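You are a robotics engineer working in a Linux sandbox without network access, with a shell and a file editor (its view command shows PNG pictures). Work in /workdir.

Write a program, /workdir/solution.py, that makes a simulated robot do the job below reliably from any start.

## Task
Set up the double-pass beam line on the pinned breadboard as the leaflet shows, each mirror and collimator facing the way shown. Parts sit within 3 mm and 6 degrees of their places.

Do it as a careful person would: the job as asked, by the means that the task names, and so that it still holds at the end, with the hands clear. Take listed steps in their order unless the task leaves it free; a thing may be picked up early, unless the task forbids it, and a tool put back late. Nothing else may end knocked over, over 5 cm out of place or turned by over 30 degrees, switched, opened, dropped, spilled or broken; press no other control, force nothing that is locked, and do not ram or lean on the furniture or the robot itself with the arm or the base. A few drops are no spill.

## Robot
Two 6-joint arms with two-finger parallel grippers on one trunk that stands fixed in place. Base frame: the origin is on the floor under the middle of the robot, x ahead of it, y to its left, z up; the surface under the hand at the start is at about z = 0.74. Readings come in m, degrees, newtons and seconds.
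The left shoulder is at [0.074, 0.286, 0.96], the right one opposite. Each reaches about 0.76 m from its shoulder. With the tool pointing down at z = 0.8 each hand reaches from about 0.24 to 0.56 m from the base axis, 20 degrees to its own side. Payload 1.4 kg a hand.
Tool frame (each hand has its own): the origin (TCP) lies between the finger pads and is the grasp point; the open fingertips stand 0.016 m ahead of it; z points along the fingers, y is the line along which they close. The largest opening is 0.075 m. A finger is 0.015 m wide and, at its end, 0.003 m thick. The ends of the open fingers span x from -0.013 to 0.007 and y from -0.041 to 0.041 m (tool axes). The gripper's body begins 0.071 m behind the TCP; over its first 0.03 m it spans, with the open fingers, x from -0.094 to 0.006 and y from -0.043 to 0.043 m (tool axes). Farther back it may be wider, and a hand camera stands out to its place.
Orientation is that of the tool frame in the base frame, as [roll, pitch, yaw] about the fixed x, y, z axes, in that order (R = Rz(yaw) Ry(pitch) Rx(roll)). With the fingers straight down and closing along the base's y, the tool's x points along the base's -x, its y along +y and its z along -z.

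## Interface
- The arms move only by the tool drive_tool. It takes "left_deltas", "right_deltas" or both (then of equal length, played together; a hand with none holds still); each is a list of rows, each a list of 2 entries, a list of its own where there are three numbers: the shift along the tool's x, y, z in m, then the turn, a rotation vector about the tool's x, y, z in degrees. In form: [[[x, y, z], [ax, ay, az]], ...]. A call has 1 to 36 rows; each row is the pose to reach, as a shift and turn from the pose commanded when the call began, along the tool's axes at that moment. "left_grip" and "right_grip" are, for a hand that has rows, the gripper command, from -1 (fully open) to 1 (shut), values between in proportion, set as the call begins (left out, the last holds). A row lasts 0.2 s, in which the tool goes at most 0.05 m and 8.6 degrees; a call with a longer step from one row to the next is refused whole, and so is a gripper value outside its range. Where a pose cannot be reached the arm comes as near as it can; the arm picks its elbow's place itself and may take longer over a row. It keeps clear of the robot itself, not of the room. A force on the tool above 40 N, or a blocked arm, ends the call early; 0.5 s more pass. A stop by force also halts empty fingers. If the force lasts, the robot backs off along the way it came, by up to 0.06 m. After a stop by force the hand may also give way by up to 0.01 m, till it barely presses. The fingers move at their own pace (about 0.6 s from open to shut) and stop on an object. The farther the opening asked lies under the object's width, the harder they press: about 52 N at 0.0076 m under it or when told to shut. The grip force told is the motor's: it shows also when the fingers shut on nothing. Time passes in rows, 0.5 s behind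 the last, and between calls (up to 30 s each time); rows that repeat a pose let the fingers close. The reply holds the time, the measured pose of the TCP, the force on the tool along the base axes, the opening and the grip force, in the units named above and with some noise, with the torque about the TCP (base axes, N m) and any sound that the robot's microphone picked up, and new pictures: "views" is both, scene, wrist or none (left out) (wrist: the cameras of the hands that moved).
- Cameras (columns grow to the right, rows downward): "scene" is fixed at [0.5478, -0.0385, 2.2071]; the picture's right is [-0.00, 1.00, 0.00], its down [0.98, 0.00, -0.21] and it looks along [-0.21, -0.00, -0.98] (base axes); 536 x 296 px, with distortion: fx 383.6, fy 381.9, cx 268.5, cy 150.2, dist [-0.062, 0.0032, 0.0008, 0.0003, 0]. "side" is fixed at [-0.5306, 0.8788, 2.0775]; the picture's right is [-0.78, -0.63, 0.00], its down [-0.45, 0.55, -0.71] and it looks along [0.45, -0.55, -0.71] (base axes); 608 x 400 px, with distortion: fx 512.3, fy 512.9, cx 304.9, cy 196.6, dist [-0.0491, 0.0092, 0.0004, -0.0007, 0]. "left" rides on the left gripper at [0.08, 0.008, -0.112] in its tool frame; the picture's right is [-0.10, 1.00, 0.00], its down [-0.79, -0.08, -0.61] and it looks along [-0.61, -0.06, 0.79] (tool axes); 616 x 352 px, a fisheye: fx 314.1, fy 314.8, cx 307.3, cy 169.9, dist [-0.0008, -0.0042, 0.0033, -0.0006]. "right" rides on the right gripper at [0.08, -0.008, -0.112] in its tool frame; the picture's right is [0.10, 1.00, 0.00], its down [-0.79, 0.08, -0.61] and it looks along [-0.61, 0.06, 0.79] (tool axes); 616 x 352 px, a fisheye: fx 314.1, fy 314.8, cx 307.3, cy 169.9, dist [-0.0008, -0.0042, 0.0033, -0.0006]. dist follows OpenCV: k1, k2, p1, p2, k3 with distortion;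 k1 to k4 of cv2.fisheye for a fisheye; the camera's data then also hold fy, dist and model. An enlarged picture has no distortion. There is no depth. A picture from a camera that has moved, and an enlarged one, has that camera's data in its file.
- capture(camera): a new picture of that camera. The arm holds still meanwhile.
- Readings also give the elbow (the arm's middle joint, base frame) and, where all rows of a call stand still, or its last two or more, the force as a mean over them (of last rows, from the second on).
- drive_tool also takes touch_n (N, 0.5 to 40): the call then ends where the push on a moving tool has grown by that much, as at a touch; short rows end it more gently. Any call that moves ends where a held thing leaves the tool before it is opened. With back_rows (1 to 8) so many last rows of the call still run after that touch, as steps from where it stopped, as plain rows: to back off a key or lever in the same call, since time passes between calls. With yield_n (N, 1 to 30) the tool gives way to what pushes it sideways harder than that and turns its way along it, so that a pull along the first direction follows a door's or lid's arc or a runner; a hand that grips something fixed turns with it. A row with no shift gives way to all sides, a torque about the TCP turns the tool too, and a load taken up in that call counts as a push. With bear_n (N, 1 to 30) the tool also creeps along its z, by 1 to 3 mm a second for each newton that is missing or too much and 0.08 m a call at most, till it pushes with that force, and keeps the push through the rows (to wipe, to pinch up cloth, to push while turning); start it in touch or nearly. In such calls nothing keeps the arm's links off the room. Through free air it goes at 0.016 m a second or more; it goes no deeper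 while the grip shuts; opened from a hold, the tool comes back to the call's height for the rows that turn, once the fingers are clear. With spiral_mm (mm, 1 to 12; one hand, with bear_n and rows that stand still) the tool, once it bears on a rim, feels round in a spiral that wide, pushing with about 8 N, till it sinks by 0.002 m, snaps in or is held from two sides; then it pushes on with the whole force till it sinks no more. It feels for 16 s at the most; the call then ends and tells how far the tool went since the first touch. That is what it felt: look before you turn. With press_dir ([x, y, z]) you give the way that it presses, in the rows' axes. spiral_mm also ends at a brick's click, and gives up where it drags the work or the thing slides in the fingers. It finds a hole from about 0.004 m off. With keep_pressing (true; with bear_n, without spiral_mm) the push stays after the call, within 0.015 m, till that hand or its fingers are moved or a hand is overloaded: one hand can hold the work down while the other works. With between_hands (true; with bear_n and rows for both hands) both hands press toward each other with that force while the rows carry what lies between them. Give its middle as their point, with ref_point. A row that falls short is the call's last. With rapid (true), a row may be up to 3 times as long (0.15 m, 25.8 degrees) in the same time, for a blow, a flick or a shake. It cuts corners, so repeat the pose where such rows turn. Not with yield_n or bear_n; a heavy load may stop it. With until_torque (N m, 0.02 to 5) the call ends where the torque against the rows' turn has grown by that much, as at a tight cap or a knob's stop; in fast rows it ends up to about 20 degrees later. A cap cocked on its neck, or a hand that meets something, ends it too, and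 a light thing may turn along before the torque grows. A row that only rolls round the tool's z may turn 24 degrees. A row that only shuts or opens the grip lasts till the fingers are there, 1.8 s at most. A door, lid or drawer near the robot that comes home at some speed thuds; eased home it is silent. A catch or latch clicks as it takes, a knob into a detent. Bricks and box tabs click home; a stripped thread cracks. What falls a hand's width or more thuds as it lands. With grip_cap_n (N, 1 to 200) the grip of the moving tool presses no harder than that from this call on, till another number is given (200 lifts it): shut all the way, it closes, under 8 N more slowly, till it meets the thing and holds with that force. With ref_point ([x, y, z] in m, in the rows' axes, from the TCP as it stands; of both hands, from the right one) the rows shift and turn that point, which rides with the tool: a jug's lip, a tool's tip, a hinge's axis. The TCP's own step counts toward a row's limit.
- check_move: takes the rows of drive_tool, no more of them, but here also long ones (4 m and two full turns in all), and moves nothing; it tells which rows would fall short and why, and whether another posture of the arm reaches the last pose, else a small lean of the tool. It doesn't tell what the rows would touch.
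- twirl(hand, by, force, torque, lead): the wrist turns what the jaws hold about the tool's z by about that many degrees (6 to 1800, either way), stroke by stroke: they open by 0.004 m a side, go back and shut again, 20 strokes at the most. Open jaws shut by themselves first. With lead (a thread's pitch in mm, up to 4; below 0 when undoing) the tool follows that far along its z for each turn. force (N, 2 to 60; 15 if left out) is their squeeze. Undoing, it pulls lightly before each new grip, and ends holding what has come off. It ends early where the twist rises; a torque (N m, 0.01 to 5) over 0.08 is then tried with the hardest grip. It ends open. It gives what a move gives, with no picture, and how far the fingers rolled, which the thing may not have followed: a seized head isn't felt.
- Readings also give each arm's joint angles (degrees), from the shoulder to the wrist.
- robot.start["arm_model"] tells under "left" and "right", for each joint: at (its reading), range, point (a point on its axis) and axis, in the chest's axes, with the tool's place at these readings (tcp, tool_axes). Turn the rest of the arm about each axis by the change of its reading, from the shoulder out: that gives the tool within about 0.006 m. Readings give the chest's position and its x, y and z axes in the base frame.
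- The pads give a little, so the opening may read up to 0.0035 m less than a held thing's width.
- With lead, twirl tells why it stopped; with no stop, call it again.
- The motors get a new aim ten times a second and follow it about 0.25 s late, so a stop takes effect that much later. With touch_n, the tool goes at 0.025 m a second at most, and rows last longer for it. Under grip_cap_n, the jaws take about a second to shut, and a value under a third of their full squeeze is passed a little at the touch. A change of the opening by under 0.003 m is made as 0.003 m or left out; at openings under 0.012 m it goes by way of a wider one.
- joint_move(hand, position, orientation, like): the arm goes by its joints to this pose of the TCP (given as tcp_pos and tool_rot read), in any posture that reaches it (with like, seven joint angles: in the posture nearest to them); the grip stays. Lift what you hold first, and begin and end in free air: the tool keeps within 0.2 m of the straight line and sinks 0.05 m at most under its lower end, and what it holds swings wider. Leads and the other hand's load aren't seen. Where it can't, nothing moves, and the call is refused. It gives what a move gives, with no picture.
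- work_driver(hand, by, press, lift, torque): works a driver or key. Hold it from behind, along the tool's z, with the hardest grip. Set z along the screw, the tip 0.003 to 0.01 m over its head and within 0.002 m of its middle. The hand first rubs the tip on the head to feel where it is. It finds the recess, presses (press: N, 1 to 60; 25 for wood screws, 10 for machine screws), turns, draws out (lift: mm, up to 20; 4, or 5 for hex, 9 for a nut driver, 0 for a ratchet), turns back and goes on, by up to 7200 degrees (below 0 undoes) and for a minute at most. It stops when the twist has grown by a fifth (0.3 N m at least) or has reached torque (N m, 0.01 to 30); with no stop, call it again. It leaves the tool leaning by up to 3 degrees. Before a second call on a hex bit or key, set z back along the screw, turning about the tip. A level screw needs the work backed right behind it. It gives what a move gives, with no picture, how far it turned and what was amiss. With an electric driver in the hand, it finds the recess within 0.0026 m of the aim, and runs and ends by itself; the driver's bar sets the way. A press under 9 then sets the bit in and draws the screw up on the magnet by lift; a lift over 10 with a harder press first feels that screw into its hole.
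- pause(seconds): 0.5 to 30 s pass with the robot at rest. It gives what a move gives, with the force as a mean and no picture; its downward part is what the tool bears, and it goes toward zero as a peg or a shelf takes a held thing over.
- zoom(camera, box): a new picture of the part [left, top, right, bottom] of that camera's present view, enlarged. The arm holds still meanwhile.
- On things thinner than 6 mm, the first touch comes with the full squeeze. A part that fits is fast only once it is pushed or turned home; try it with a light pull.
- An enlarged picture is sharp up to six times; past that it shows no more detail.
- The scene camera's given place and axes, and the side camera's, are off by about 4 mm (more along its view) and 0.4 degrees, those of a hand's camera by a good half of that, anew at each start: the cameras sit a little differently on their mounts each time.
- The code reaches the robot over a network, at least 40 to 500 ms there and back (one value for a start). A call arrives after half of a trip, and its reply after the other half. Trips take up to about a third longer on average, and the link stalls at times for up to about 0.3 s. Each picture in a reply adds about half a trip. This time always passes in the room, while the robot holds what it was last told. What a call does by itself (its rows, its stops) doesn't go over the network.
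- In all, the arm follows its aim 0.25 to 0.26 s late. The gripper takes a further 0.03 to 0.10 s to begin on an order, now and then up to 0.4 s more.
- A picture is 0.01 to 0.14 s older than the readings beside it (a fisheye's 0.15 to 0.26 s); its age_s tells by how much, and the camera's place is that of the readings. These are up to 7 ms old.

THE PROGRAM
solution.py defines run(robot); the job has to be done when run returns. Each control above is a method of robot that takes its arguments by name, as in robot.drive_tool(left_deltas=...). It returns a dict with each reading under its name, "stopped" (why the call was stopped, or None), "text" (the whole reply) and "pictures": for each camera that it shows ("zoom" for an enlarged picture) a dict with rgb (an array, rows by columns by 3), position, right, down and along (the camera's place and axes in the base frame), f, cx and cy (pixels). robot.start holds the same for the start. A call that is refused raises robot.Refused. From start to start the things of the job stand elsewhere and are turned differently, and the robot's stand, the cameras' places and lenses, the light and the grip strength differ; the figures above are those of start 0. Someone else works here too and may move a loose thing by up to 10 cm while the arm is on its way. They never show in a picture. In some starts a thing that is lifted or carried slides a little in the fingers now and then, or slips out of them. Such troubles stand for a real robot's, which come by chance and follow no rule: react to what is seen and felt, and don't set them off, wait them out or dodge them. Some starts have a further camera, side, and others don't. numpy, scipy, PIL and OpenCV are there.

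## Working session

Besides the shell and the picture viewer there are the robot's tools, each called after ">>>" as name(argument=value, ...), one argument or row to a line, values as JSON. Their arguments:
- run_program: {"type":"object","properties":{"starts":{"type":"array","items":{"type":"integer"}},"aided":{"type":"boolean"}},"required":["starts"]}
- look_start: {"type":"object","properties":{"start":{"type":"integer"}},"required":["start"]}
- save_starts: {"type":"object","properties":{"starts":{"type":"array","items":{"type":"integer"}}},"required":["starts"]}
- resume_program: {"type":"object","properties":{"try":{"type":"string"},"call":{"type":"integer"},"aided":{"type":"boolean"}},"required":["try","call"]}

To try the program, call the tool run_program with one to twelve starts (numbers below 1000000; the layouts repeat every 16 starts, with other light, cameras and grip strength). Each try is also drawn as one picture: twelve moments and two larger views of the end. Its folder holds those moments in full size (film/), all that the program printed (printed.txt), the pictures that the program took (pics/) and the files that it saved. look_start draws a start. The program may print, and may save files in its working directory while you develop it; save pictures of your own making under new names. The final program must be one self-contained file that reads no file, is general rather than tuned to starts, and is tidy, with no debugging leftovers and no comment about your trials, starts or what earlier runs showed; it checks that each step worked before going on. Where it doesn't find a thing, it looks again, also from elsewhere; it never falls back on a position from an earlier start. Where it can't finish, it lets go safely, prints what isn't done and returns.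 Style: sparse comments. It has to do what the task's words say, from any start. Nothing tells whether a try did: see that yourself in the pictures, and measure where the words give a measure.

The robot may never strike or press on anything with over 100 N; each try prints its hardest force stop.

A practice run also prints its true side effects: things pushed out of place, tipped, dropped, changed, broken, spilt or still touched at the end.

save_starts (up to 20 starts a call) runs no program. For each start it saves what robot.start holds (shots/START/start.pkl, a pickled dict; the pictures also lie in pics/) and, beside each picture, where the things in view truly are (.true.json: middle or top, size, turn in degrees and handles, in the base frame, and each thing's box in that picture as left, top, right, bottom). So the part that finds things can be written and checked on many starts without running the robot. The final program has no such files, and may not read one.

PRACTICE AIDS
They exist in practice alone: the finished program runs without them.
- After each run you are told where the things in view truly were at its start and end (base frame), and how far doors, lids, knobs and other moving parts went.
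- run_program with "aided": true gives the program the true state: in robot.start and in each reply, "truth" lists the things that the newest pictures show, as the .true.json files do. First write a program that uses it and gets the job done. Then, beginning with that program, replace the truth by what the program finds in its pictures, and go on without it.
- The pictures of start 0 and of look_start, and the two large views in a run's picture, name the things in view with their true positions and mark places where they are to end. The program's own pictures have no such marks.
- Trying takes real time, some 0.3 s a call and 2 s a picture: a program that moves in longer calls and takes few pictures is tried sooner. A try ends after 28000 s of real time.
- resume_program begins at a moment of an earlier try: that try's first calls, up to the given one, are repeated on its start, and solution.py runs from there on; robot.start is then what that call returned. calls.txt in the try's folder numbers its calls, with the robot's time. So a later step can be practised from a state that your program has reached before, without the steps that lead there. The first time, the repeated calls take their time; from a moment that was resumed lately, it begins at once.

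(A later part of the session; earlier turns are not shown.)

View /workdir/v.png

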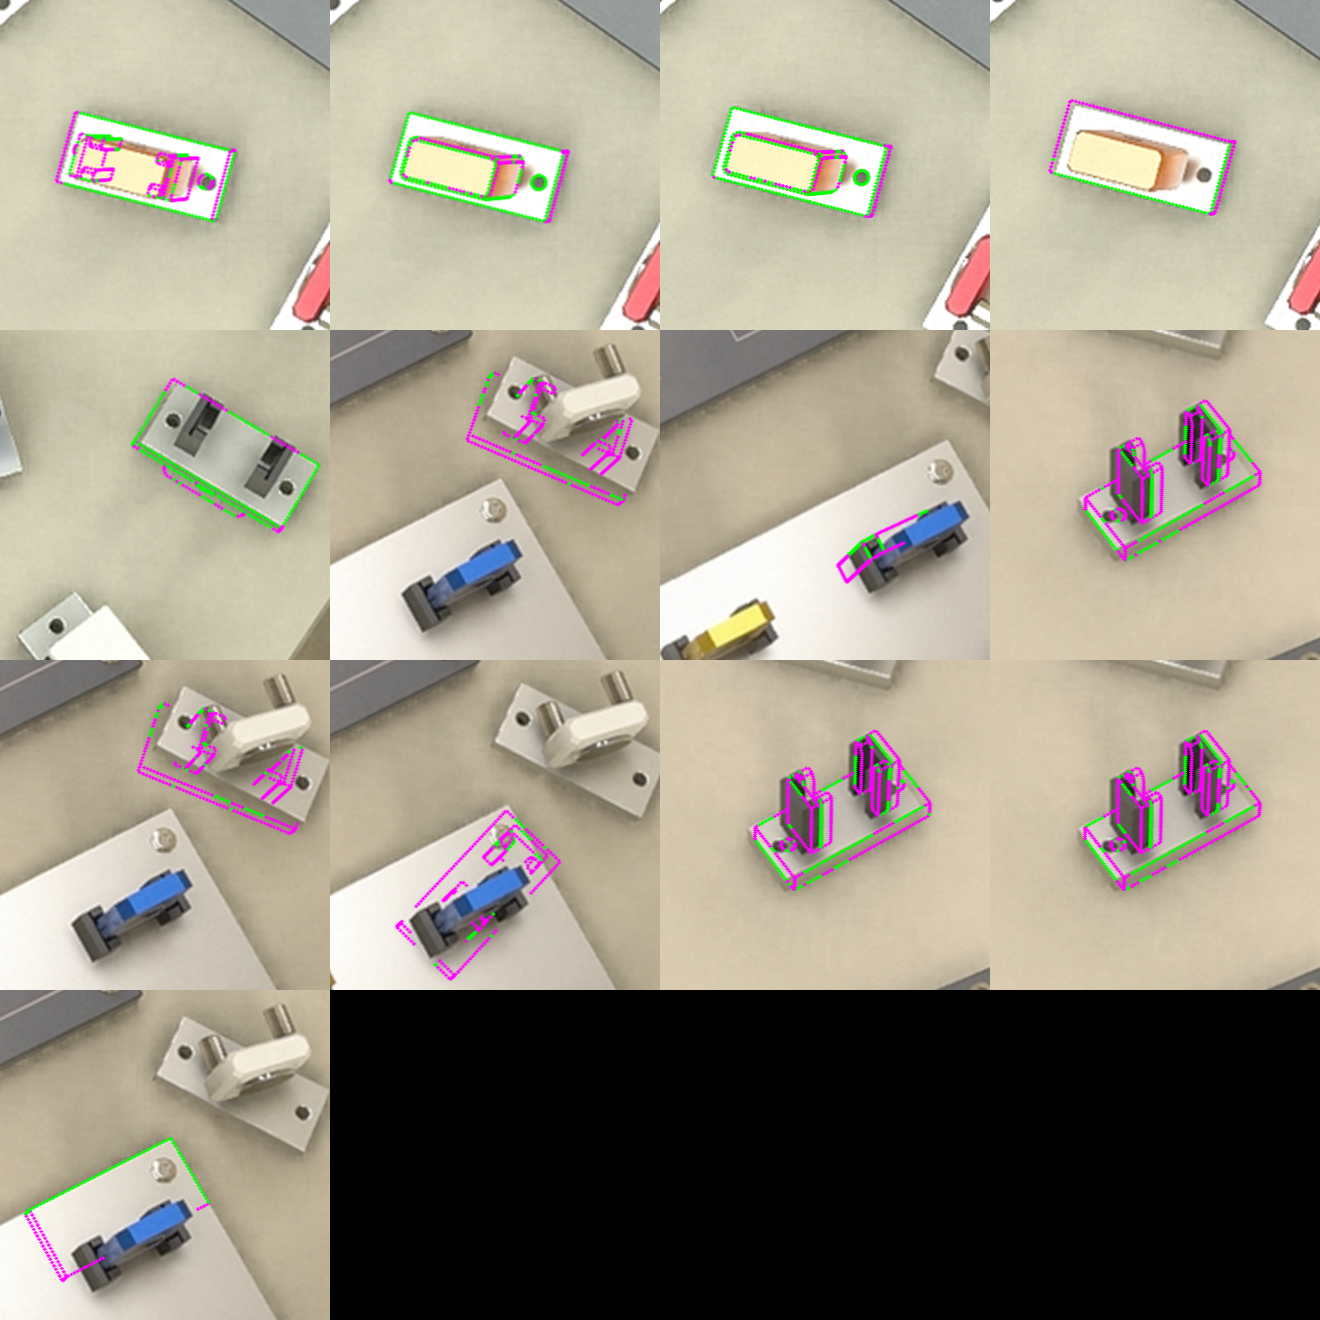

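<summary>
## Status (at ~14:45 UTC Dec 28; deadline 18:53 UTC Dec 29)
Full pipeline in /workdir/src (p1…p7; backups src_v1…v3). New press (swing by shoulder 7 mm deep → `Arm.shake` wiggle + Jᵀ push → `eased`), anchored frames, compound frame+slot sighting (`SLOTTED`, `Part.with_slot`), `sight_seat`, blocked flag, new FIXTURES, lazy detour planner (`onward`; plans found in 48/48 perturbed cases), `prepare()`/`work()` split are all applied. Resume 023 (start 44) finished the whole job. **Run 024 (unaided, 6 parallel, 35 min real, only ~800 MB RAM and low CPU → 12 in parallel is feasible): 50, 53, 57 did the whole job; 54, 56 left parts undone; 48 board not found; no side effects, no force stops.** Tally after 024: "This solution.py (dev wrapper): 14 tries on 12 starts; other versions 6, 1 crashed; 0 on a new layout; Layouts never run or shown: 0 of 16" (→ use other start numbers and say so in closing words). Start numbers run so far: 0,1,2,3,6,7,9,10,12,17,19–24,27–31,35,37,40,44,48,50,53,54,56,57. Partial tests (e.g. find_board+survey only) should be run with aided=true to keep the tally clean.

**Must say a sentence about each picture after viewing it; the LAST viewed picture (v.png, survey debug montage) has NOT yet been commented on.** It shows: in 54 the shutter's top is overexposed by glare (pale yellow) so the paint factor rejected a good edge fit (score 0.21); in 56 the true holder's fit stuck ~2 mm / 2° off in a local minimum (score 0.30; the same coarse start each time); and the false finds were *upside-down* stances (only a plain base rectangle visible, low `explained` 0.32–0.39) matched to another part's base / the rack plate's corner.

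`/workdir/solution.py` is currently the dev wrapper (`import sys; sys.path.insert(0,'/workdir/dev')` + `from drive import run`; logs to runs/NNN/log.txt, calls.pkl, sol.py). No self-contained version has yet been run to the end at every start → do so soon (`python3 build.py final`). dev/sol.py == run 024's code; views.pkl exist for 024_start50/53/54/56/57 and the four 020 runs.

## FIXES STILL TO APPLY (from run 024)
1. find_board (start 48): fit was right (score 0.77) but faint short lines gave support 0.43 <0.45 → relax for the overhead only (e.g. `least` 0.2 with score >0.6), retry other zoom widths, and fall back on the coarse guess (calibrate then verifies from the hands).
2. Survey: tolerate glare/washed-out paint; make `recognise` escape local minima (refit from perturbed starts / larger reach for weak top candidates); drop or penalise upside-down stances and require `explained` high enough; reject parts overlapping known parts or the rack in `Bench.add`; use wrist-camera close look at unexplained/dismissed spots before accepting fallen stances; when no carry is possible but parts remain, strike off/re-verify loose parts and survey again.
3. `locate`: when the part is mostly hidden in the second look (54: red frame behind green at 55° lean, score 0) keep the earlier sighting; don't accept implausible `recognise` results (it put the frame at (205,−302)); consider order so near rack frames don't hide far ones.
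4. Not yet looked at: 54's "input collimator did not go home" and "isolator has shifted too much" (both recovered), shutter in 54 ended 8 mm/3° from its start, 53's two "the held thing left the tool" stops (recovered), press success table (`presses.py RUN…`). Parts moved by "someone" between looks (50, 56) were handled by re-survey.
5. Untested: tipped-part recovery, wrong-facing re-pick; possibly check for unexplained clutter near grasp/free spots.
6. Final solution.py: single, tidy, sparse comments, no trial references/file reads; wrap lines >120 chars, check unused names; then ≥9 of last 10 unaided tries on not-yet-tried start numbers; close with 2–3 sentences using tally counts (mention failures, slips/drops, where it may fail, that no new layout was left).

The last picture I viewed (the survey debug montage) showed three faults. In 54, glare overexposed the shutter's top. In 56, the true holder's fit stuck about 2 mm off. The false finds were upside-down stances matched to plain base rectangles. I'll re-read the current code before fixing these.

```bash
cd /workdir && wc -l src/*.py && cat src/p1*.py src/p2*.py
```

```text
  205 src/p1_geom.py
  288 src/p2_models.py
  307 src/p3_arm.py
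  181 src/p4a_vision.py
  154 src/p4b_find.py
  237 src/p5_plan.py
  137 src/p6_job.py
  327 src/p7_work.py
 1836 total
"""Sets up the double-pass beam line on the pinned breadboard.

Lengths are in mm, angles in degrees. The world frame is the board's: its origin lies in the
middle of the board's top, x points away from the robot and y to the robot's left.
"""
from collections import namedtuple
from contextlib import suppress
from functools import cache, cached_property
from itertools import product

import cv2
import numpy as np
from scipy.spatial import ConvexHull, KDTree
from scipy.spatial.transform import Rotation

RAD = np.pi / 180
TABLE = -12.0


class Trouble(Exception):
    """A step did not work."""


# ---------------------------------------------------------------- geometry

def pose(R=np.eye(3), p=(0, 0, 0)):
    T = np.eye(4)
    T[:3, :3], T[:3, 3] = R, p
    return T


def shift(x=0, y=0, z=0):
    return pose(p=(x, y, z))


def turn(axis, angle):
    """Turn about x, y or z; takes arrays of angles too."""
    a = np.asarray(angle) * RAD
    i, j = {'x': (1, 2), 'y': (2, 0), 'z': (0, 1)}[axis]
    T = np.tile(np.eye(4), a.shape + (1, 1))
    T[..., i, i] = T[..., j, j] = np.cos(a)
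    T[..., j, i] = np.sin(a)
    T[..., i, j] = -np.sin(a)
    return T


inv = np.linalg.inv


def apply(T, P):
    return np.asarray(P, float) @ T[:3, :3].T + T[:3, 3]


def apply_each(poses, P):
    return P @ poses[:, :3, :3].transpose(0, 2, 1) + poses[:, None, :3, 3]


def twist(x):
    return pose(Rotation.from_rotvec(x[3:], degrees=True).as_matrix(), x[:3])


def untwist(T):
    return np.concatenate([T[..., :3, 3], Rotation.from_matrix(T[..., :3, :3]).as_rotvec(degrees=True)], -1)


def norm(v):
    return np.linalg.norm(v, axis=-1)


def unit(v):
    return v / (norm(v)[..., None] + 1e-12)


def heading(T):
    return np.arctan2(T[1, 0], T[0, 0]) / RAD


def turned(T, angle):
    """A pose turned on the spot about the vertical."""
    return pose(turn('z', angle)[:3, :3] @ T[:3, :3], T[:3, 3])


def spread(*sigmas):
    return np.diag(np.square(np.array(sigmas, float)))


def thin_out(points, gap):
    return points[np.unique(np.round(points / gap), axis=0, return_index=True)[1]]


def tool_down(yaw=0, lean=0, roll=0):
    return turn('z', yaw) @ turn('y', -lean) @ turn('x', roll) @ turn('y', 180)


def block(x0, x1, y0, y1, z0, z1, corner=0, bevel=0):
    levels = [(z0, 0), (z1 - bevel, 0), (z1, bevel)] if bevel else [(z0, 0), (z1, 0)]
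    points = []
    for z, k in levels:
        c = corner + 0.41 * k if corner else k
        for x, sx in ((x0, 1), (x1, -1)):
            for y, sy in ((min(y0, y1), 1), (max(y0, y1), -1)):
                points += [(x + sx * c, y + sy * k, z), (x + sx * k, y + sy * c, z)]
    return np.unique(np.array(points, float), axis=0)


def ring(axis, level, u, v, radius, n=24):
    t = np.arange(n) * 2 * np.pi / n
    return np.insert(np.c_[u + radius * np.cos(t), v + radius * np.sin(t)], axis, level, axis=1)


def rod(axis, start, end, u, v, radius, n=24):
    return np.vstack([ring(axis, level, u, v, radius, n) for level in (start, end)])


def disc(axis, level, u, v, radius, facing):
    return ring(axis, level, u, v, radius), np.eye(3)[axis] * facing


class Body:
    """Convex solids, with discs and lines drawn on them."""
    OUTLINE, CREASE, LINE, RED_LINE = range(4)

    def __init__(self, solids, discs=(), lines=(), step=1.2):
        self.hulls = [ConvexHull(points) for points in solids]
        self.planes = [np.unique(hull.equations.round(6), axis=0) for hull in self.hulls]
        self.corners = np.vstack(solids)
        self.centre = (self.corners.min(0) + self.corners.max(0)) / 2
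        self.radius = norm(self.corners - self.centre).max()
        self.discs, self.lines, self.step = discs, lines, step

    @cached_property
    def edges(self):
        """Points along all edges: place, direction, the normals on both sides, kind."""
        found, up = [], np.array([0, 0, 1.0])
        for hull in self.hulls:
            normals = hull.equations[:, :3]
            for f, (triangle, others) in enumerate(zip(hull.simplices, hull.neighbors)):
                for m, g in enumerate(others):
                    cos = normals[f] @ normals[g]
                    if g > f and cos < 0.9999:
                        a, b = hull.points[np.delete(triangle, m)]
                        found.append((a, b, normals[f], normals[g], self.CREASE if cos < 0.85 else self.OUTLINE))
        for points, normal in self.discs:
            found += [(a, b, normal, normal, self.CREASE) for a, b in zip(points, np.roll(points, 1, 0))]
        found += [(np.r_[a, 0.0], np.r_[b, 0.0], up, up, kind) for a, b, kind in self.lines]
        rows = []
        for a, b, *rest in found:
            n = max(1, round(norm(b - a) / self.step))
            if norm(b - a) > 0.5:
                rows += [(a + (b - a) * (k + 0.5) / n, unit(b - a), *rest) for k in range(n)]
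        return [np.array(column) for column in zip(*rows)]

    @cached_property
    def skin(self):
        """Points about 3 mm apart all over the surface."""
        points = []
        for hull in self.hulls:
            for a, b, c in hull.points[hull.simplices]:
                n = int(max(norm(b - a), norm(c - a), norm(c - b)) / 3) + 1
                points += [a + ((b - a) * i + (c - a) * j) / n for i in range(n + 1) for j in range(n + 1 - i)]
        return thin_out(np.array(points), 2.5)

    def distance(self, P):
        """A lower bound of the points' distance, negative inside."""
        return np.min([(P @ planes[:, :3].T + planes[:, 3]).max(-1) for planes in self.planes], 0)

    def crossings(self, P, Q, grow=0.0):
        """For each solid, where the lines from P (0) to Q (1) enter and leave it."""
        for planes in self.planes:
            a = P @ planes[:, :3].T + planes[:, 3] - grow
            b = Q @ planes[:, :3].T + planes[:, 3] - grow
            t = a / (a - b + 1e-12)
            enter = np.where(a > 0, np.where(b > 0, 2, t), 0).max(-1)
            yield enter, np.where((a <= 0) & (b > 0), t, 1).min(-1)

    def blocks(self, P, Q, grow=0.0):
        """Which of the lines from P to Q pass through the body."""
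        D = Q - P
        t = np.clip(((self.centre - P) * D).sum(1) / ((D * D).sum(1) + 1e-9), 0, 1)
        near = np.flatnonzero(norm(P + t[:, None] * D - self.centre) < self.radius + 2 * max(grow, 0))
        hit = np.zeros(len(P), bool)
        if len(near):
            for enter, leave in self.crossings(P[near], Q if Q.ndim == 1 else Q[near], grow):
                hit[near] |= enter < leave
        return hit

    def seen_edges(self, eye):
        P, D, left, right, kind = self.edges
        ray = unit(eye - P)
        a, b = (ray * left).sum(1), (ray * right).sum(1)
        outline = (a > 0.08) != (b > 0.08)
        k = np.flatnonzero(outline | ((kind != self.OUTLINE) & (a > 0.15) & (b > 0.15)))
        k = k[~self.blocks(P[k], eye, -0.15)]
        return P[k], D[k], np.where(outline[k], self.OUTLINE, kind[k])


def hidden(P, eye, covers):
    """Which points are hidden from the eye by covers, given as (body, pose, margin)."""
    out = np.zeros(len(P), bool)
    for body, T, margin in covers:
        back = inv(T)
        out |= body.blocks(apply(back, P), apply(back, eye), margin)
    return out


# ---------------------------------------------------------------- the hand, the bench and the parts

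def finger_piece(*levels):
    return np.array([(x, y, z) for z, far, thick in levels for x in (7.5, far) for y in (0, thick)], float)


FINGER_PIECES = [finger_piece((16, -5, 2.5), (-12, -31, 6.5)),
                 finger_piece((-12, -31, 6.5), (-34, -54, 15.5)),
                 finger_piece((-34, -54, 15.5), (-45, -94, 20), (-55, -94, 24), (-71, -94, 24))]
FINGERS = {side: Body([piece * (1, side, 1) for piece in FINGER_PIECES]) for side in (1, -1)}
PALM = Body([block(-94, 9, -52, 52, -101, -68), block(-80, -8, -36, 36, -200, -101)])
CAMERA = Body([apply(shift(86, 0, -128) @ turn('y', -37.6), block(-13, 13, -23, 23, -13, 13)),
               block(-14, 80, -16, 16, -140, -120)])
LIMBS = [Body([block(-45, 45, -45, 45, -45, 300)]), Body([block(-45, 280, -45, 45, -35, 105)]),
         Body([block(-45, 110, -45, 45, -60, 60)])]


def hand_bodies(opening):
    return [(FINGERS[side], shift(y=side * opening / 2)) for side in (1, -1)] + [(PALM, np.eye(4))]


@cache
def hand_points(opening):
    points = [apply(T, np.vstack([body.corners, thin_out(body.skin, 20)]))
              for body, T in hand_bodies(opening) + [(CAMERA, np.eye(4))]]
    return np.vstack(points)


# The leaflet's plan: what stands where, and how it is turned.
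FAR_ROW = ['input collimator', 'isolator', 'holder', 'splitter', 'modulator', 'holder', 'holder', 'iris', 'end mirror']
STATIONS = [(name, shift(43, 168 - 42 * k) @ turn('z', -90)) for k, name in enumerate(FAR_ROW)] + [
    ('folding mirror', shift(-43, 42) @ turn('z', -90)), ('holder', shift(-43, -21) @ turn('z', -90)),
    ('shutter', shift(-43, -84) @ turn('z', -90)), ('output collimator', shift(-43, -168) @ turn('z', 90))]
PINNED = len(STATIONS)
HOLDER_OF = {'red frame': 2, 'blue frame': 5, 'yellow frame': 6, 'green frame': 10}
STATIONS += [(name, STATIONS[k][1] @ shift(z=8)) for name, k in HOLDER_OF.items()]
BEAM = [((43, 166), (43, -166)), ((-43, 40), (-43, -166)), ((40, 42), (-40, 42))]
PIN_HEIGHT, POST_HEIGHT, RACK_FLOOR = 7.4, 26.0, -6.0


def board_lines():
    lines = [(a, b, Body.RED_LINE) for a, b in BEAM]
    for _, T in STATIONS[:PINNED]:
        x, y = T[:2, 3]
        for s in (1, -1):
            lines.append(((x - 26, y + s * 12.86), (x + 26, y + s * 12.86), Body.LINE))
            lines.append(((x + s * 27.86, y - 11), (x + s * 27.86, y + 11), Body.LINE))
    return lines


BOARD = Body([block(-79, 79, -194, 194, TABLE, 0)], lines=board_lines(), step=3.5)
# Kept clear of: the bench, the board with its pins, the things at both ends of the bench, the wall.
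FIXTURES = Body([block(-2000, 2000, -2000, 2000, -500, TABLE), block(-79, 79, -194, 194, TABLE, PIN_HEIGHT),
                 block(0, 140, 385, 1200, TABLE, 45), block(-260, 0, 405, 1200, TABLE, 5),
                 block(170, 600, 440, 1200, TABLE, 300), block(-260, 460, -1500, -380, TABLE, 97),
                 block(400, 900, -2000, 2000, TABLE, 2000)])
# The robot's deck and shoulders in its own frame, with the room that it keeps round them.
TRUNK = Body([block(-300, 168, -520, 520, 0, 875)] + [rod(2, 0, 1100, 60, y, 85, 8) for y in (-300, 0, 300)])
LEAFLET_SLOPE = 28
LEAFLET_PICTURES = [[(-193, 27), (-10, 27), (-10, 102), (-193, 102)], [(192, 62), (36, 26), (7, 68), (165, 102)]]


HUES = {'red': 359, 'orange': 28, 'gold': 39, 'yellow': 49, 'green': 136, 'teal': 188, 'blue': 223, 'purple': 265}
PAINTS = [*HUES, 'black', 'metal']


def on_board(point, margin=0):
    return abs(point[0]) < 79 + margin and abs(point[1]) < 194 + margin


def leaflet_stand(half_width):
    return Body([np.array([(x, y, z) for y in (-half_width, half_width)
                           for x, z in ((0, 0), (140, 265), (200, 265), (200, 0))], float)])


BASE = block(-11.8, 11.8, -26.8, 26.8, 0.4, 7.9)


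class Kind:
    """A kind of part: its painted solids, and the pairs of faces (direction, from, to) it can be held by."""

    def __init__(self, solids, discs, pinches, twofold=True, base=True, step=1.2):
        if base:
            solids = solids + [(BASE, 'metal')]
            discs = discs + [disc(2, 8, 0, s * 21.5, 2.35, 1) for s in (1, -1)]
        self.body = Body([points for points, _ in solids], discs, step=step)
        self.paints, self.pinches, self.twofold = [paint for _, paint in solids], pinches, twofold

    @cached_property
    def spots(self):
        """Points on the painted faces, their normals and their paints."""
        found = []
        for hull, planes, paint in zip(self.body.hulls, self.body.planes, self.paints):
            P = thin_out(Body([hull.points]).skin, 3.5)
            heights = P @ planes[:, :3].T + planes[:, 3]
            N = planes[heights.argmax(1), :3]
            edge = ((heights > -0.9) & (N @ planes[:, :3].T < 0.8)).any(1)
            keep = ~edge & (self.body.distance(P + N) > 0) & (paint is not None)
            for points, _ in self.body.discs:
                keep &= norm(P - points.mean(0)) > norm(points[0] - points.mean(0)) + 1
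            found += [(p, n, PAINTS.index(paint)) for p, n in zip(P[keep], N[keep])]
        return [np.array(column) for column in zip(*found)]

    @cached_property
    def rests(self):
        """The poses in which it can lie on a level top, upright first."""
        corners = self.body.corners
        centre = np.average([hull.points.mean(0) for hull in self.body.hulls], 0, [h.volume for h in self.body.hulls])
        found = [np.eye(4)]
        for plane in np.unique(ConvexHull(corners).equations.round(3), axis=0):
            T = shift(z=-plane[3]) @ pose(Rotation.align_vectors([(0, 0, -1)], [plane[:3]])[0].as_matrix())
            P = apply(T, corners)
            edges = ConvexHull(P[P[:, 2] < 0.4, :2]).equations
            if (edges @ np.r_[apply(T, centre)[:2], 1]).max() < -1 and all(T[2, :3] @ o[2, :3] < 0.97 for o in found):
                found.append(T)
        return found

    @cached_property
    def reversed_edges(self):
        return KDTree(apply(turn('z', 180), self.body.edges[0]))

    def seen_spots(self, eye):
        P, N, paints = self.spots
        k = np.flatnonzero((unit(eye - P) * N).sum(1) > 0.25)
        k = k[~self.body.blocks(P[k], eye, -0.15)]
        return P[k], paints[k]

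    @cache
    def grasps(self, rest):
        """Tool poses in the part's frame that suit this rest and the upright one, the widths held, and costs."""
        grid = np.arange(-50.0, 51)
        x, z = np.meshgrid(grid, grid)
        inside = np.minimum(np.minimum(7.5 - x, 16 - z), (x + 5 + 0.93 * (16 - z)) * 0.73)
        pad, bulk = np.float32([(inside > (0 if rest else 2)) & (z > -14), inside > -3])
        depth = bulk * np.float32(1 + np.maximum(2 - z, 0) ** 2 / 30)

        def headroom(T, width):
            return apply(T, hand_points(round(width)))[:, 2].min() + T[2, 0] * x + T[2, 2] * z

        found = []
        for direction, low, high, price in self.pinches:
            A, width = turn('z', direction - 90) @ shift(0, (low + high) / 2, 25), high - low
            P, Q = (apply(A, np.stack([x, 0 * x + y, z], -1)) for y in (-50, 50))
            spans = list(self.body.crossings(P, Q))
            front = np.max([np.where(a < b, 50 - 100 * a, -50) for a, b in spans], 0) - width / 2
            back = np.max([np.where(a < b, 100 * b - 50, -50) for a, b in spans], 0) - width / 2
            maps = np.float32([(abs(front) < 0.35) & (abs(back) < 0.35), np.maximum(front, back) > 0.5,
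                               np.maximum(front, back) > -width / 2])
            for yaw, lean in product((0, 180), range(-175, 181, 5)):
                R = tool_down(yaw, lean)
                if (self.rests[rest] @ A @ R)[2, 2] > -0.35:
                    continue
                M = R[:3:2, :3:2]
                face, knobs, matter = (cv2.warpAffine(m, np.c_[M, 50 - M @ (50, 50)], (101, 101),
                                                      flags=cv2.INTER_LINEAR | cv2.WARP_INVERSE_MAP) for m in maps)
                area, struck, covered = (cv2.filter2D(m, -1, k, borderType=cv2.BORDER_CONSTANT)
                                         for m, k in ((face, pad), (knobs, bulk), (matter, depth)))
                cost = 2 * (1 - np.minimum(area, 160) / 160) ** 2 + covered / 900 + 0.004 * abs(x)
                if abs(lean) < 70:
                    cost += 0.12 * np.maximum(16 - headroom(A @ R, width), 0)
                floored = headroom(self.rests[rest] @ A @ R, width + 16) < 1
                cost[(struck > 0.5) | (area < 20) | (covered > 1200) | floored] = np.inf
                i = np.unravel_index(cost.argmin(), cost.shape)
                if np.isfinite(cost[i]):
                    found.append((A @ R @ shift(x[i], 0, z[i]), width, cost[i] + price))
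        return [np.array(column) for column in zip(*found)] or [np.zeros((0, 4, 4)), np.zeros(0), np.zeros(0)]


HOUSING = (-6.9, 6.9, -15, 15, 9.3, 45.9, 1.5, 0.9)


def both_faces(level, height, radius):
    return [disc(0, s * (level + 0.2), 0, height, radius, s) for s in (1, -1)]


def square_pinches(x, y, price=0.2):
    return [(0, -x, x, 0), (90, -y, y, price)]


def collimator(paint):
    return Kind([(block(*HOUSING), paint), (rod(0, -16.2, -6.9, 0, 30, 4, 12), None),
                 (rod(0, -19.9, -16.2, 0, 30, 2.7, 12), None)], [disc(0, 7.1, 0, 30, 4.8, 1)],
                square_pinches(6.9, 15), False)


def mirror(paint, angle):
    solids = [(block(-4, 5, -14, 14, 8, 46, 2, 1.3), paint), (rod(0, -5.45, -4, 0, 30, 10.4, 32), None)]
    solids += [(rod(0, 5, 15.8, -9 * s, 30 + 11 * s, 4, 10), None) for s in (1, -1)]
    return Kind([(apply(turn('z', angle), points), colour) for points, colour in solids], [],
                [(angle, -5.45, 5, 0.6), (angle + 90, -14, 14, 0)], False)


def posts(foot, top):
    back = np.vstack([block(-6.9, 6.9, 13.3, 17.05, foot, top - 3), block(-6.9, 6.9, 14.5, 17.05, foot, top)])
    jaw = np.vstack([block(3.35, 6.9, 9.35, 13.3, foot, top - 3), block(4.5, 6.9, 9.35, 13.3, foot, top)])
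    return [back * (1, s, 1) for s in (1, -1)] + [jaw * (k, s, 1) for s in (1, -1) for k in (1, -1)]


def frame(paint, surround=()):
    outline = [(11.4, 0), (12.9, 1.5), (12.9, 43.7), (8.9, 47.7)]
    plate = np.array([(x, s * y, z) for x in (-2.95, 2.95) for s in (1, -1) for y, z in outline])
    return Kind([(plate, paint)] + [(points, None) for points in surround], both_faces(2.95, 22, 7.3),
                square_pinches(2.95, 12.9, 0.5), base=False, step=1.2 if surround else 0.6)


KINDS = {
    'input collimator': collimator('teal'),
    'output collimator': collimator('blue'),
    'end mirror': mirror('red', 0),
    'folding mirror': mirror('metal', 225),
    'shutter': Kind([(block(*HOUSING), 'orange')], both_faces(6.9, 30, 3.5), square_pinches(6.9, 15)),
    'modulator': Kind([(block(-11.9, 11.9, -15, 15, 8, 44, 1.4, 0.8), 'purple'), (rod(2, 44, 51.5, 0, 0, 3.4, 12), None)],
                      both_faces(11.9, 30, 2), square_pinches(11.9, 15)),
    'isolator': Kind([(rod(0, -13.8, 13.8, 0, 29.8, 13.95, 32), 'gold'),
                      (block(-10.8, 10.8, -11.6, 11.6, 8.4, 20.3, 1), 'black')],
                     both_faces(13.8, 29.8, 2.5), square_pinches(13.8, 14, 0.5)),
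    'splitter': Kind([(block(-11.8, 11.8, -14.5, 14.5, 40.1, 44.9, 1.2), 'metal'),
                      (block(-9.9, 9.9, -9.9, 9.9, 20.4, 40.1, 0.3), None),
                      (block(-11.7, 11.7, -14.5, 14.5, 8.8, 20.4, 1.3), 'black')], [], square_pinches(11.8, 14.5)),
    'iris': Kind([(rod(0, -3.7, 3.7, 0, 29.8, 14.8, 32), 'black'), (block(-3.7, 3.7, -5.9, 5.9, 8.4, 17, 0.8), 'black'),
                  (rod(2, 42, 53.8, 0, 0, 1.5, 8), None)], both_faces(3.7, 29.8, 8.4), square_pinches(3.7, 14.8, 1.5)),
    'holder': Kind([(points, 'black') for points in posts(8, 34)], [], square_pinches(6.9, 17.05)),
    **{name: frame(name.split()[0]) for name in HOLDER_OF},
}
RACK_POSTS = Body(posts(0, 16))
# A frame together with the slot that it stands in, by the height of its foot.
SLOTTED = {(name, level): frame(name.split()[0], surround) for name in HOLDER_OF for level, surround in (
    (RACK_FLOOR, posts(0, 16)), (8, posts(0, POST_HEIGHT) + [BASE - (0, 0, 8)]))}


class Part:
    def __init__(self, name, T, score=1.0):
        self.name, self.kind, self.T, self.score = name, KINDS[name], T, score
        self.station, self.carries, self.failures = None, 0, []

    @property
    def middle(self):
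        return apply(self.T, self.kind.body.centre)

    def dislike(self, arm, grasp):
        """A cost for grasps like those that have failed."""
        return sum(1 + 1.5 * (other is arm) for other, tried in self.failures if tried[:3, 2] @ grasp[:3, 2] > 0.97)

    @property
    def rest(self):
        return int(np.argmax([rest[2, :3] @ self.T[2, :3] for rest in self.kind.rests]))

    @property
    def grasps(self):
        return self.kind.grasps(self.rest)

    @property
    def with_slot(self):
        """How it looks together with the slot that it stands in; None if it stands in none."""
        return SLOTTED.get((self.name, round(self.settled[2, 3]))) if self.T[2, 2] > 0.95 else None

    @property
    def settled(self):
        """The nearest pose in which it rests on the bench, on the board or in a slot."""
        rest = self.kind.rests[self.rest]
        T = self.T @ inv(rest)
        top, slot = (0, 8) if on_board(self.middle) else (TABLE, RACK_FLOOR)
        slotted = self.name in HOLDER_OF and not self.rest and T[2, 3] > (top + slot) / 2
        return shift(*T[:2, 3], slot if slotted else top) @ turn('z', heading(T)) @ rest


class Load:
    """A part in the fingers; hold is its pose in the tool's frame, anchor the one it had since it last slid."""

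    def __init__(self, part, hold, grasp, width):
        self.part, self.source, self.width, self.score = part, part.T, width, 0.6
        # The pads centre the part and set it square to them.
        self.hold = self.anchor = twist(untwist(hold @ grasp) * (1, 0, 1, 0, 1, 0)) @ inv(grasp)

    @property
    def points(self):
        return apply(self.hold, self.part.kind.body.corners)

    @property
    def foot(self):
        return self.hold[:3, 3]


def is_home(T, goal):
    off = untwist(inv(goal) @ T)
    return norm(off[:2]) < 2.2 and abs(off[2]) < 2.5 and norm(off[3:]) < 4.5
```

```bash
cd /workdir && cat src/p4a*.py
```

```text
# ---------------------------------------------------------------- seeing

class View:
    def __init__(self, picture, camera, hand):
        self.rgb, self.f, self.middle = picture['rgb'], picture['f'], np.array([picture['cx'], picture['cy']])
        self.camera, self.hand = camera, hand
        self.size = np.array(self.rgb.shape[1::-1])
        self.image = cv2.GaussianBlur(np.sqrt(self.rgb.astype(np.float32) / 255 + 0.02), (0, 0), 0.8)
        self.grain = 1.3 * np.percentile(norm(self.image[::4, 2::4][:, :99] - self.image[::4, ::4][:, :99]), 30) / 2

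    @property
    def eye(self):
        return self.camera[:3, 3]

    @cached_property
    def white(self):
        """The bench's colour."""
        colours = self.rgb[::4, ::4].reshape(-1, 3).astype(np.float32)
        light = colours.min(1)
        low, high = np.percentile(light, (65, 90))
        return np.median(colours[(light >= low) & (light <= high)], 0) + 1

    def move(self, T):
        self.camera, self.hand = T @ self.camera, [(body, T @ at, margin) for body, at, margin in self.hand]

    def pixels(self, P):
        C = apply(inv(self.camera), P)
        return self.middle + self.f * C[..., :2] / np.maximum(C[..., 2:], 1)

    def on_level(self, u, z):
        """The points at height z that show at these pixels."""
        ray = np.insert((u - self.middle) / self.f, 2, 1, -1) @ self.camera[:3, :3].T
        return self.eye + ray * (z - self.eye[2]) / np.minimum(ray[..., 2:], -0.05)

    def scale(self, point):
        return self.f / max(apply(inv(self.camera), point)[2], 30)

    def shows(self, P, covers=(), border=5):
        u = self.pixels(P)
        inside = ((u > border) & (u < self.size - 1 - border)).all(1)
        inside[inside] = ~hidden(P[inside], self.eye, list(covers) + self.hand)
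        return inside

    def sample(self, u, image=None):
        u = np.asarray(u, np.float32)
        return cv2.remap(self.image if image is None else image, u[..., 0], u[..., 1], cv2.INTER_LINEAR,
                         borderMode=cv2.BORDER_REPLICATE)

    def edges_of(self, body, T, covers=()):
        P, D, kind = body.seen_edges(apply(inv(T), self.eye))
        keep = self.shows(apply(T, P), covers)
        return P[keep], D[keep], kind[keep]

    def edge_offsets(self, T, edges, reach):
        """How far the picture's edges lie from a body's, how clear they are, and the slopes by its pose."""
        P, D, kind = edges
        u = self.pixels(apply(T, P))
        along = unit(self.pixels(apply(T, P + 0.1 * D)) - u)
        across = np.c_[-along[:, 1], along[:, 0]]
        reach = int(np.ceil(reach)) + 1
        line = u[:, None] + np.arange(-reach - 4, reach + 5)[:, None] * across[:, None]
        lanes = np.array([self.sample(line + k * along[:, None]) for k in (-2, 0, 2)])
        profile = lanes.mean(0)
        step = norm(profile[:, 5:-3] - profile[:, 3:-5]) / 2
        red = profile[..., 0]
        if reach > 9:
            red = np.where(kind[:, None] == Body.RED_LINE, red - profile[..., 1], red)
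        ridge = np.maximum(red[:, 4:-4] - np.maximum(red[:, :-8], red[:, 8:]), 0) + 0.3 * (
            red[:, 4:-4] - (red[:, 3:-5] + red[:, 5:-3]) / 2)
        response = np.where(kind[:, None] >= Body.LINE, np.where(ridge > 0.015, ridge / 2.5, 0), step)
        inner, offsets = response[:, 1:-1], np.arange(1 - reach, reach)
        merit = (np.minimum(inner, 0.03) + 0.15 * inner) * np.exp(-(offsets / reach) ** 2)
        merit *= (inner >= response[:, :-2]) & (inner >= response[:, 2:]) & (inner > self.grain)
        rows, best = np.arange(len(u)), merit.argmax(1)
        low, peak, high = (response[rows, best + k] for k in range(3))
        offset = offsets[best] + np.clip(0.5 * (low - high) / np.minimum(low - 2 * peak + high, -1e-9), -0.5, 0.5)
        askew = norm(lanes[2, rows, best + 5] - lanes[0, rows, best + 5]) / 4
        weight = np.clip((peak - 1.5 * askew - self.grain) / 0.02, 0, 1) * (merit[rows, best] > 0)
        seen = inv(self.camera) @ T
        C = apply(seen, P)
        slope = np.c_[across, -(across * C[:, :2]).sum(1) / C[:, 2]] * (self.f / C[:, 2:]) @ seen[:3, :3]
        return offset, weight, np.c_[slope, np.cross(P, slope) * RAD]


class Fit:
    """The pose of a body that best explains the edges in a view."""

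    def __init__(self, view, body, start, doubt, reaches, covers=(), expected=None):
        self.T, self.score, self.count, self.cov = start, 0.0, 0, doubt
        expected, prior = start if expected is None else expected, inv(doubt)
        for k, reach in enumerate(reaches):
            if k % 3 == 0:
                edges = view.edges_of(body, self.T, covers)
            fine = ((edges[2] == Body.LINE) & (reach > 9)) | ((edges[2] == Body.CREASE) & (reach > 6))
            used = [column[~fine] for column in edges]
            if len(used[0]) < 12:
                self.score = 0.0
                return
            offset, weight, J = view.edge_offsets(self.T, used, reach)
            trust = np.where(used[2] == Body.CREASE, 0.4, 1.0)
            x, strayed = np.zeros(6), untwist(inv(expected) @ self.T)
            for _ in range(4):
                w = trust * weight / (1 + ((offset - J @ x) / max(0.6, 0.3 * reach)) ** 2) ** 2 / max(1, reach / 2) ** 2
                information = J.T @ (J * w[:, None])
                x = np.linalg.solve(information + prior, J.T @ (w * offset) - prior @ strayed)
            self.T = self.T @ twist(x)
            self.cov = inv(information + np.eye(6) * 1e-4)
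            self.support = np.sqrt(weight) * np.exp(-0.5 * ((offset - J @ x) / 1.1) ** 2)
            self.score, self.count, self.edges = np.average(self.support, weights=trust), len(offset), used


def narrowing(reach):
    reaches = [2, 2]
    while reaches[0] < reach:
        reaches.insert(0, reaches[0] * 1.4)
    return reaches


def board_guesses(view, span):
    """Poses within span of the origin where a dark plate with red lines shows."""
    cell, half = 3.0, np.array([105, 219])
    axes = [np.arange(-n, n + 1) * cell for n in ((half + span) // cell).astype(int)]
    P = np.stack([*np.meshgrid(*axes, indexing='ij'), np.zeros((len(axes[0]), len(axes[1])))], -1)
    valid = view.shows(P.reshape(-1, 3)).reshape(P.shape[:2])
    colour = view.sample(view.pixels(P))
    dark = np.clip((0.8 - colour.mean(2) / np.percentile(view.image, 80)) / 0.08, -1, 1) * valid
    redness = view.image[..., 0] - view.image[..., 1]
    redness = cv2.dilate(cv2.morphologyEx(redness, cv2.MORPH_TOPHAT, np.ones((7, 7))), np.ones((5, 5)))
    red = np.clip(view.sample(view.pixels(P), redness) / 0.05 - 0.4, 0, 1) * (dark > 0)
    x, y = np.meshgrid(*[np.arange(-n, n + 1) * cell for n in half // cell], indexing='ij')
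    found = []
    for yaw in range(-12, 13, 3) if span > 100 else (-3, 0, 3):
        u, v, _ = np.moveaxis(apply(turn('z', -yaw), np.stack([x, y, 0 * x], -1)), -1, 0)
        outside = np.maximum(abs(u) - 79, abs(v) - 194)
        plate = np.where(outside < 0, 0.4 + 0.6 * (outside > -20), -1.0 * (outside < 20))
        beam = sum(np.exp(-(np.maximum(abs(u - (a[0] + b[0]) / 2) - abs(a[0] - b[0]) / 2, 0) ** 2 + np.maximum(
            abs(v - (a[1] + b[1]) / 2) - abs(a[1] - b[1]) / 2, 0) ** 2) / 50) for a, b in BEAM)
        match = sum(cv2.matchTemplate(a.astype(np.float32), b.astype(np.float32), cv2.TM_CCORR)
                    for a, b in ((dark, plate), (red, 6 * beam)))
        i, j = np.unravel_index(match.argmax(), match.shape)
        centre = (np.array([i, j]) - (np.array(match.shape) - 1) / 2) * cell
        found.append((match[i, j], shift(*centre) @ turn('z', yaw)))
    return [T for _, T in sorted(found, key=lambda f: -f[0])[:2]]


def fit_board(view, doubt, covers=()):
    """The board's fit in a view, or None."""
    def attempt(start, reach):
        fit = Fit(view, BOARD, start, doubt, narrowing(reach * view.scale(start[:3, 3])), covers)
        if not fit.score:
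            return []
        _, directions, kinds = fit.edges
        lines = [fit.support[(kinds == Body.LINE) & (abs(directions[:, k]) > 0.9)] for k in (0, 1)]
        return [fit] if all(len(line) > 8 and line.mean() > 0.45 for line in lines) else []

    sure = np.sqrt(doubt.diagonal()[:3].sum())
    fits = attempt(np.eye(4), 2 * sure + 2) if sure < 6 else []
    if not fits or fits[0].score < 0.75:
        for start, reach in product(board_guesses(view, 50), (6, 14)):
            fits += attempt(start, reach)
    return max(fits, key=lambda fit: fit.score, default=None)


class Overhead:
    """The fixed camera above the bench."""

    def __init__(self, robot, arms):
        self.robot, self.arms, self.lens = robot, arms, robot.start['pictures']['scene']
        self.stand = arms[0].stand

    def look(self, point, width):
        """An enlarged picture of a square of the bench."""
        C = apply(inv(self.stand @ picture_pose(self.lens)), point)
        shape = np.array(self.lens['rgb'].shape[1::-1])
        size = (shape * min(width * self.lens['f'] / C[2] / shape[1], 1)).astype(int)
        centre = (self.lens['cx'], self.lens['cy']) + self.lens['f'] * C[:2] / C[2]
        corner = np.clip(centre - size / 2, 0, shape - size).round().astype(int)
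        picture = self.robot.zoom(camera='scene', box=[*corner.tolist(), *(corner + size).tolist()])['pictures']['zoom']
        return View(picture, self.stand @ picture_pose(picture), [c for arm in self.arms for c in arm.covers(12)])
```

```bash
cd /workdir && cat src/p4b*.py
```

```text
# ---------------------------------------------------------------- finding things

def paint_maps(colours):
    """How well colours, relative to the bench's, match each paint."""
    hue, saturation, value = np.moveaxis(cv2.cvtColor(np.float32(colours), cv2.COLOR_RGB2HSV), -1, 0)
    warm = np.clip((saturation - 0.09) / 0.1, 0, 1) * np.clip((value - 0.35) / 0.15, 0, 1)
    cool = np.clip((saturation - 0.25) / 0.12, 0, 1)
    maps = [(cool if 90 < h < 330 else warm) * np.clip((22 - abs((hue - h + 180) % 360 - 180)) / 10, 0, 1)
            for h in HUES.values()]
    dull = np.clip((0.55 - saturation) / 0.2, 0, 1)
    return np.array(maps + [dull * np.clip((0.78 - value) / 0.25, 0, 1), dull * np.clip((value - 0.25) / 0.2, 0, 1)])


def gradients(image):
    gx, gy = (cv2.Sobel(image, -1, *order, scale=0.125) for order in ((1, 0), (0, 1)))
    xx, yy, xy = (gx * gx).sum(2), (gy * gy).sum(2), (gx * gy).sum(2)
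    return np.sqrt(xx + yy), np.arctan2(2 * xy, xx - yy) / 2


def level_doubt(T, *sigmas):
    """A covariance given along the world's axes, in those of the pose."""
    R = np.kron(np.eye(2), T[:3, :3])
    return R.T @ spread(*sigmas) @ R


class Sighting:
    """A part fitted to a view, judged by its edges and paints; facing judges the edges that tell front from back."""

    def __init__(self, view, name, start, doubt, reach, covers=(), kind=None):
        kind, scale = kind or KINDS[name], view.scale(start[:3, 3])
        self.fit = fit = Fit(view, kind.body, start, doubt, narrowing(reach * scale), covers)
        self.name, self.T, self.score, self.facing = name, fit.T, 0.0, 0.0
        eye = apply(inv(fit.T), view.eye)
        P, paints = kind.seen_spots(eye)
        shown = view.shows(apply(fit.T, P), covers)
        if fit.score and shown.sum() > 3:
            P, paints = apply(fit.T, P[shown]), paints[shown]
            match = paint_maps(view.sample(view.pixels(P)[None], view.rgb) / view.white)[paints, 0, range(len(P))]
            paint = min((match[paints == k].sum() + 2) / ((paints == k).sum() + 3) for k in set(paints))
            places, _, sorts = fit.edges
            weights = np.where(sorts == Body.CREASE, 0.4, 1) * np.where(places[:, 2] > 8.5, 1, 0.4)
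            share = fit.count / len(kind.body.seen_edges(eye)[0])
            self.score = np.average(fit.support, weights=weights) * min(paint / 0.35, 1) * min(share / 0.35, 1)
            telling = kind.reversed_edges.query(places)[0] > 1
            self.facing = (fit.support[telling].sum() + 3) / (telling.sum() + 10)


def likelier(expected, other, lead=0.03):
    return other if other.score > expected.score + lead else expected


def recognise(view, point, stances, covers=(), span=22):
    """The best sightings of parts whose middle is near the point; stances tells for each name how it may stand."""
    n, scale, centre = span + 48, view.scale(point), view.pixels(point)
    steps = np.arange(-n, n + 0.1, 0.5) * scale
    grid = centre + np.stack(np.meshgrid(steps, steps), -1)
    patch = view.sample(grid, cv2.GaussianBlur(view.image, (0, 0), max(0.2 * scale, 0.3)))
    strength, angle = gradients(patch)
    strength = np.clip((strength - 1.5 * np.percentile(strength, 30)) / 0.012, 0, 1)
    clues = [cv2.dilate(strength * np.cos(angle - k * np.pi / 8) ** 8, np.ones((5, 5)))[::2, ::2] for k in range(8)]
    clues = np.vstack([clues, paint_maps(view.sample(grid[::2, ::2], view.rgb) / view.white)]) - 0.4
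    behind = view.on_level(grid[::6, ::6], TABLE)
    shown = view.shows(behind.reshape(-1, 3), covers).reshape(behind.shape[:2])
    clues *= cv2.resize(np.float32(shown), clues.shape[1:])
    windows = np.lib.stride_tricks.sliding_window_view(np.float32(clues), (2 * span + 1,) * 2, axis=(1, 2))
    found = []
    for name, poses in stances.items():
        kind, matches = KINDS[name], []
        for T in poses:
            middle = apply(T, kind.body.centre)
            T = shift(*(view.on_level(centre, middle[2]) - middle)) @ T
            eye = apply(inv(T), view.eye)
            P, D, _ = (column[::2] for column in kind.body.seen_edges(eye))
            along = view.pixels(apply(T, P + D)) - view.pixels(apply(T, P))
            Q, paints = kind.seen_spots(eye)
            maps = np.r_[(np.round(np.arctan2(along[:, 0], -along[:, 1]) * 8 / np.pi) % 8).astype(int), paints + 8]
            weights = np.r_[norm(along) / scale, np.where(paints == PAINTS.index('metal'), 0.15, 0.8)]
            u = np.clip((view.pixels(apply(T, np.vstack([P, Q]))) - centre) / scale + 48, 0, 96).round().astype(int)
            merit = np.tensordot(np.float32(weights), windows[maps, u[:, 1], u[:, 0]], 1) / weights.sum() ** 0.5
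            row, column = np.unravel_index(merit.argmax(), merit.shape)
            moved = view.on_level(centre + (np.array([column, row]) - span) * scale, middle[2])
            matches.append((merit.max(), name, shift(*(moved - apply(T, kind.body.centre))) @ T))
        kept = []
        for match in sorted(matches, key=lambda m: -m[0]):
            if len(kept) < 3 and all(norm(untwist(inv(other[2]) @ match[2])[3:]) > 30 for other in kept):
                kept.append(match)
        found += kept
    found.sort(key=lambda m: -m[0])
    slack = (3, 4, 4) if on_board(point, 20) else (1, 0.5, 0.5)
    sightings = [Sighting(view, name, T, level_doubt(T, 3, 3, *slack, 8), 2.5, covers)
                 for merit, name, T in found[:6] if merit > 0.65 * found[0][0] > 0]
    strength *= cv2.resize(np.float32(shown), strength.shape) > 0.9
    for sighting in sightings:
        body, (inside, drawn) = KINDS[sighting.name].body, np.zeros((2, *strength.shape), np.uint8)
        corners, edges = (((view.pixels(apply(sighting.T, P)) - centre) / scale + n) * 2
                          for P in (body.corners, body.seen_edges(apply(inv(sighting.T), view.eye))[0]))
        cv2.fillConvexPoly(inside, cv2.convexHull(np.int32(corners)), 1)
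        drawn[tuple(np.int32(edges.round().clip(0, len(drawn) - 1)).T[::-1])] = 1
        near = cv2.dilate(inside, np.ones((21, 21))) * strength ** 2
        sighting.explained = (near * (cv2.distanceTransform(1 - drawn, cv2.DIST_L2, 3) < 3.5)).sum() / (near.sum() + 50)
    return sorted(sightings, key=lambda s: -s.score * s.explained ** 0.5)


class Clutter:
    """Where a view shows something on the bench or the board that is not accounted for."""

    def __init__(self, view, covers):
        x, y = np.meshgrid(np.arange(-250, 300, 1.5), np.arange(-358, 400, 1.5), indexing='ij')
        P = np.stack([x, y, 0 * x + TABLE / 2], -1)
        plan = cv2.medianBlur(view.sample(view.pixels(P)), 5)
        edges = cv2.dilate(np.clip(gradients(plan)[0] / 0.015 - 0.6, 0, 1), np.ones((2, 2)))[::2, ::2]
        self.view, self.points, plan = view, P[::2, ::2], plan[::2, ::2]
        outside = np.maximum(abs(x) - 79, abs(y) - 194)[::2, ::2]
        shown = view.shows(self.points.reshape(-1, 3), covers).reshape(outside.shape)
        board = shown & (outside < -7)
        self.busy = edges * (shown & (outside > 9))
        if board.any():
            self.busy[board] = np.clip(norm(plan[board] - np.median(plan[board], 0)) / 0.1 - 1, 0, 1)
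        self.open = view.shows(self.points.reshape(-1, 3), border=25 * view.scale((0, 0, 0))).reshape(outside.shape)
        self.explain(covers)

    def explain(self, covers):
        busy = self.busy > 0
        self.busy[busy] *= self.view.shows(self.points[busy], [(body, T, 6) for body, T, _ in covers])

    def dismiss(self, point):
        self.open &= norm(self.points - self.view.on_level(self.view.pixels(point), TABLE / 2)) > 15

    def spot(self, least):
        density = cv2.GaussianBlur(self.busy, (0, 0), 4.5, borderType=cv2.BORDER_CONSTANT)
        density *= (density >= cv2.dilate(density, np.ones((5, 5)))) & self.open
        point = self.points[np.unravel_index(density.argmax(), density.shape)]
        return self.view.on_level(self.view.pixels(point), TABLE + 15) if density.max() > least else None


def locate_leaflet(view):
    """The pose of the middle of the leaflet's lower edge, from its dark pictures on the white sheet; or None."""
    y, height = (a.ravel() for a in np.meshgrid(np.arange(-204.0, 205, 8), np.arange(6.0, 125, 7)))
    depth = np.max([[cv2.pointPolygonTest(np.float32(outline), p, True) for p in zip(y, height)]
                    for outline in LEAFLET_PICTURES], 0)
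    weights = np.where(depth > 0, -1 / (depth > 0).sum(), 1 / (depth <= 0).sum())
    P = apply(turn('y', LEAFLET_SLOPE), np.c_[0 * y, y, height])
    light = cv2.GaussianBlur(view.image.mean(2), (0, 0), 2 * view.scale((200, 0, 50)))
    best = np.array([200.0, 0, 0])
    for span, step in (((72, 240, 21), (8, 12, 3)), ((10, 15, 4), (2, 3, 1))):
        offsets = np.array(list(product(*[np.arange(-a, a + 1, b) for a, b in zip(span, step)])))
        poses = turn('z', best[2] + offsets[:, 2])
        poses[:, :3, 3] = (best + offsets) * (1, 1, 0) + (0, 0, TABLE)
        contrast = np.concatenate([view.sample(view.pixels(apply_each(some, P)), light) @ weights
                                   for some in np.array_split(poses, 20)])
        best = best + offsets[contrast.argmax()]
    return poses[contrast.argmax()] if contrast.max() > 0.12 else None
```

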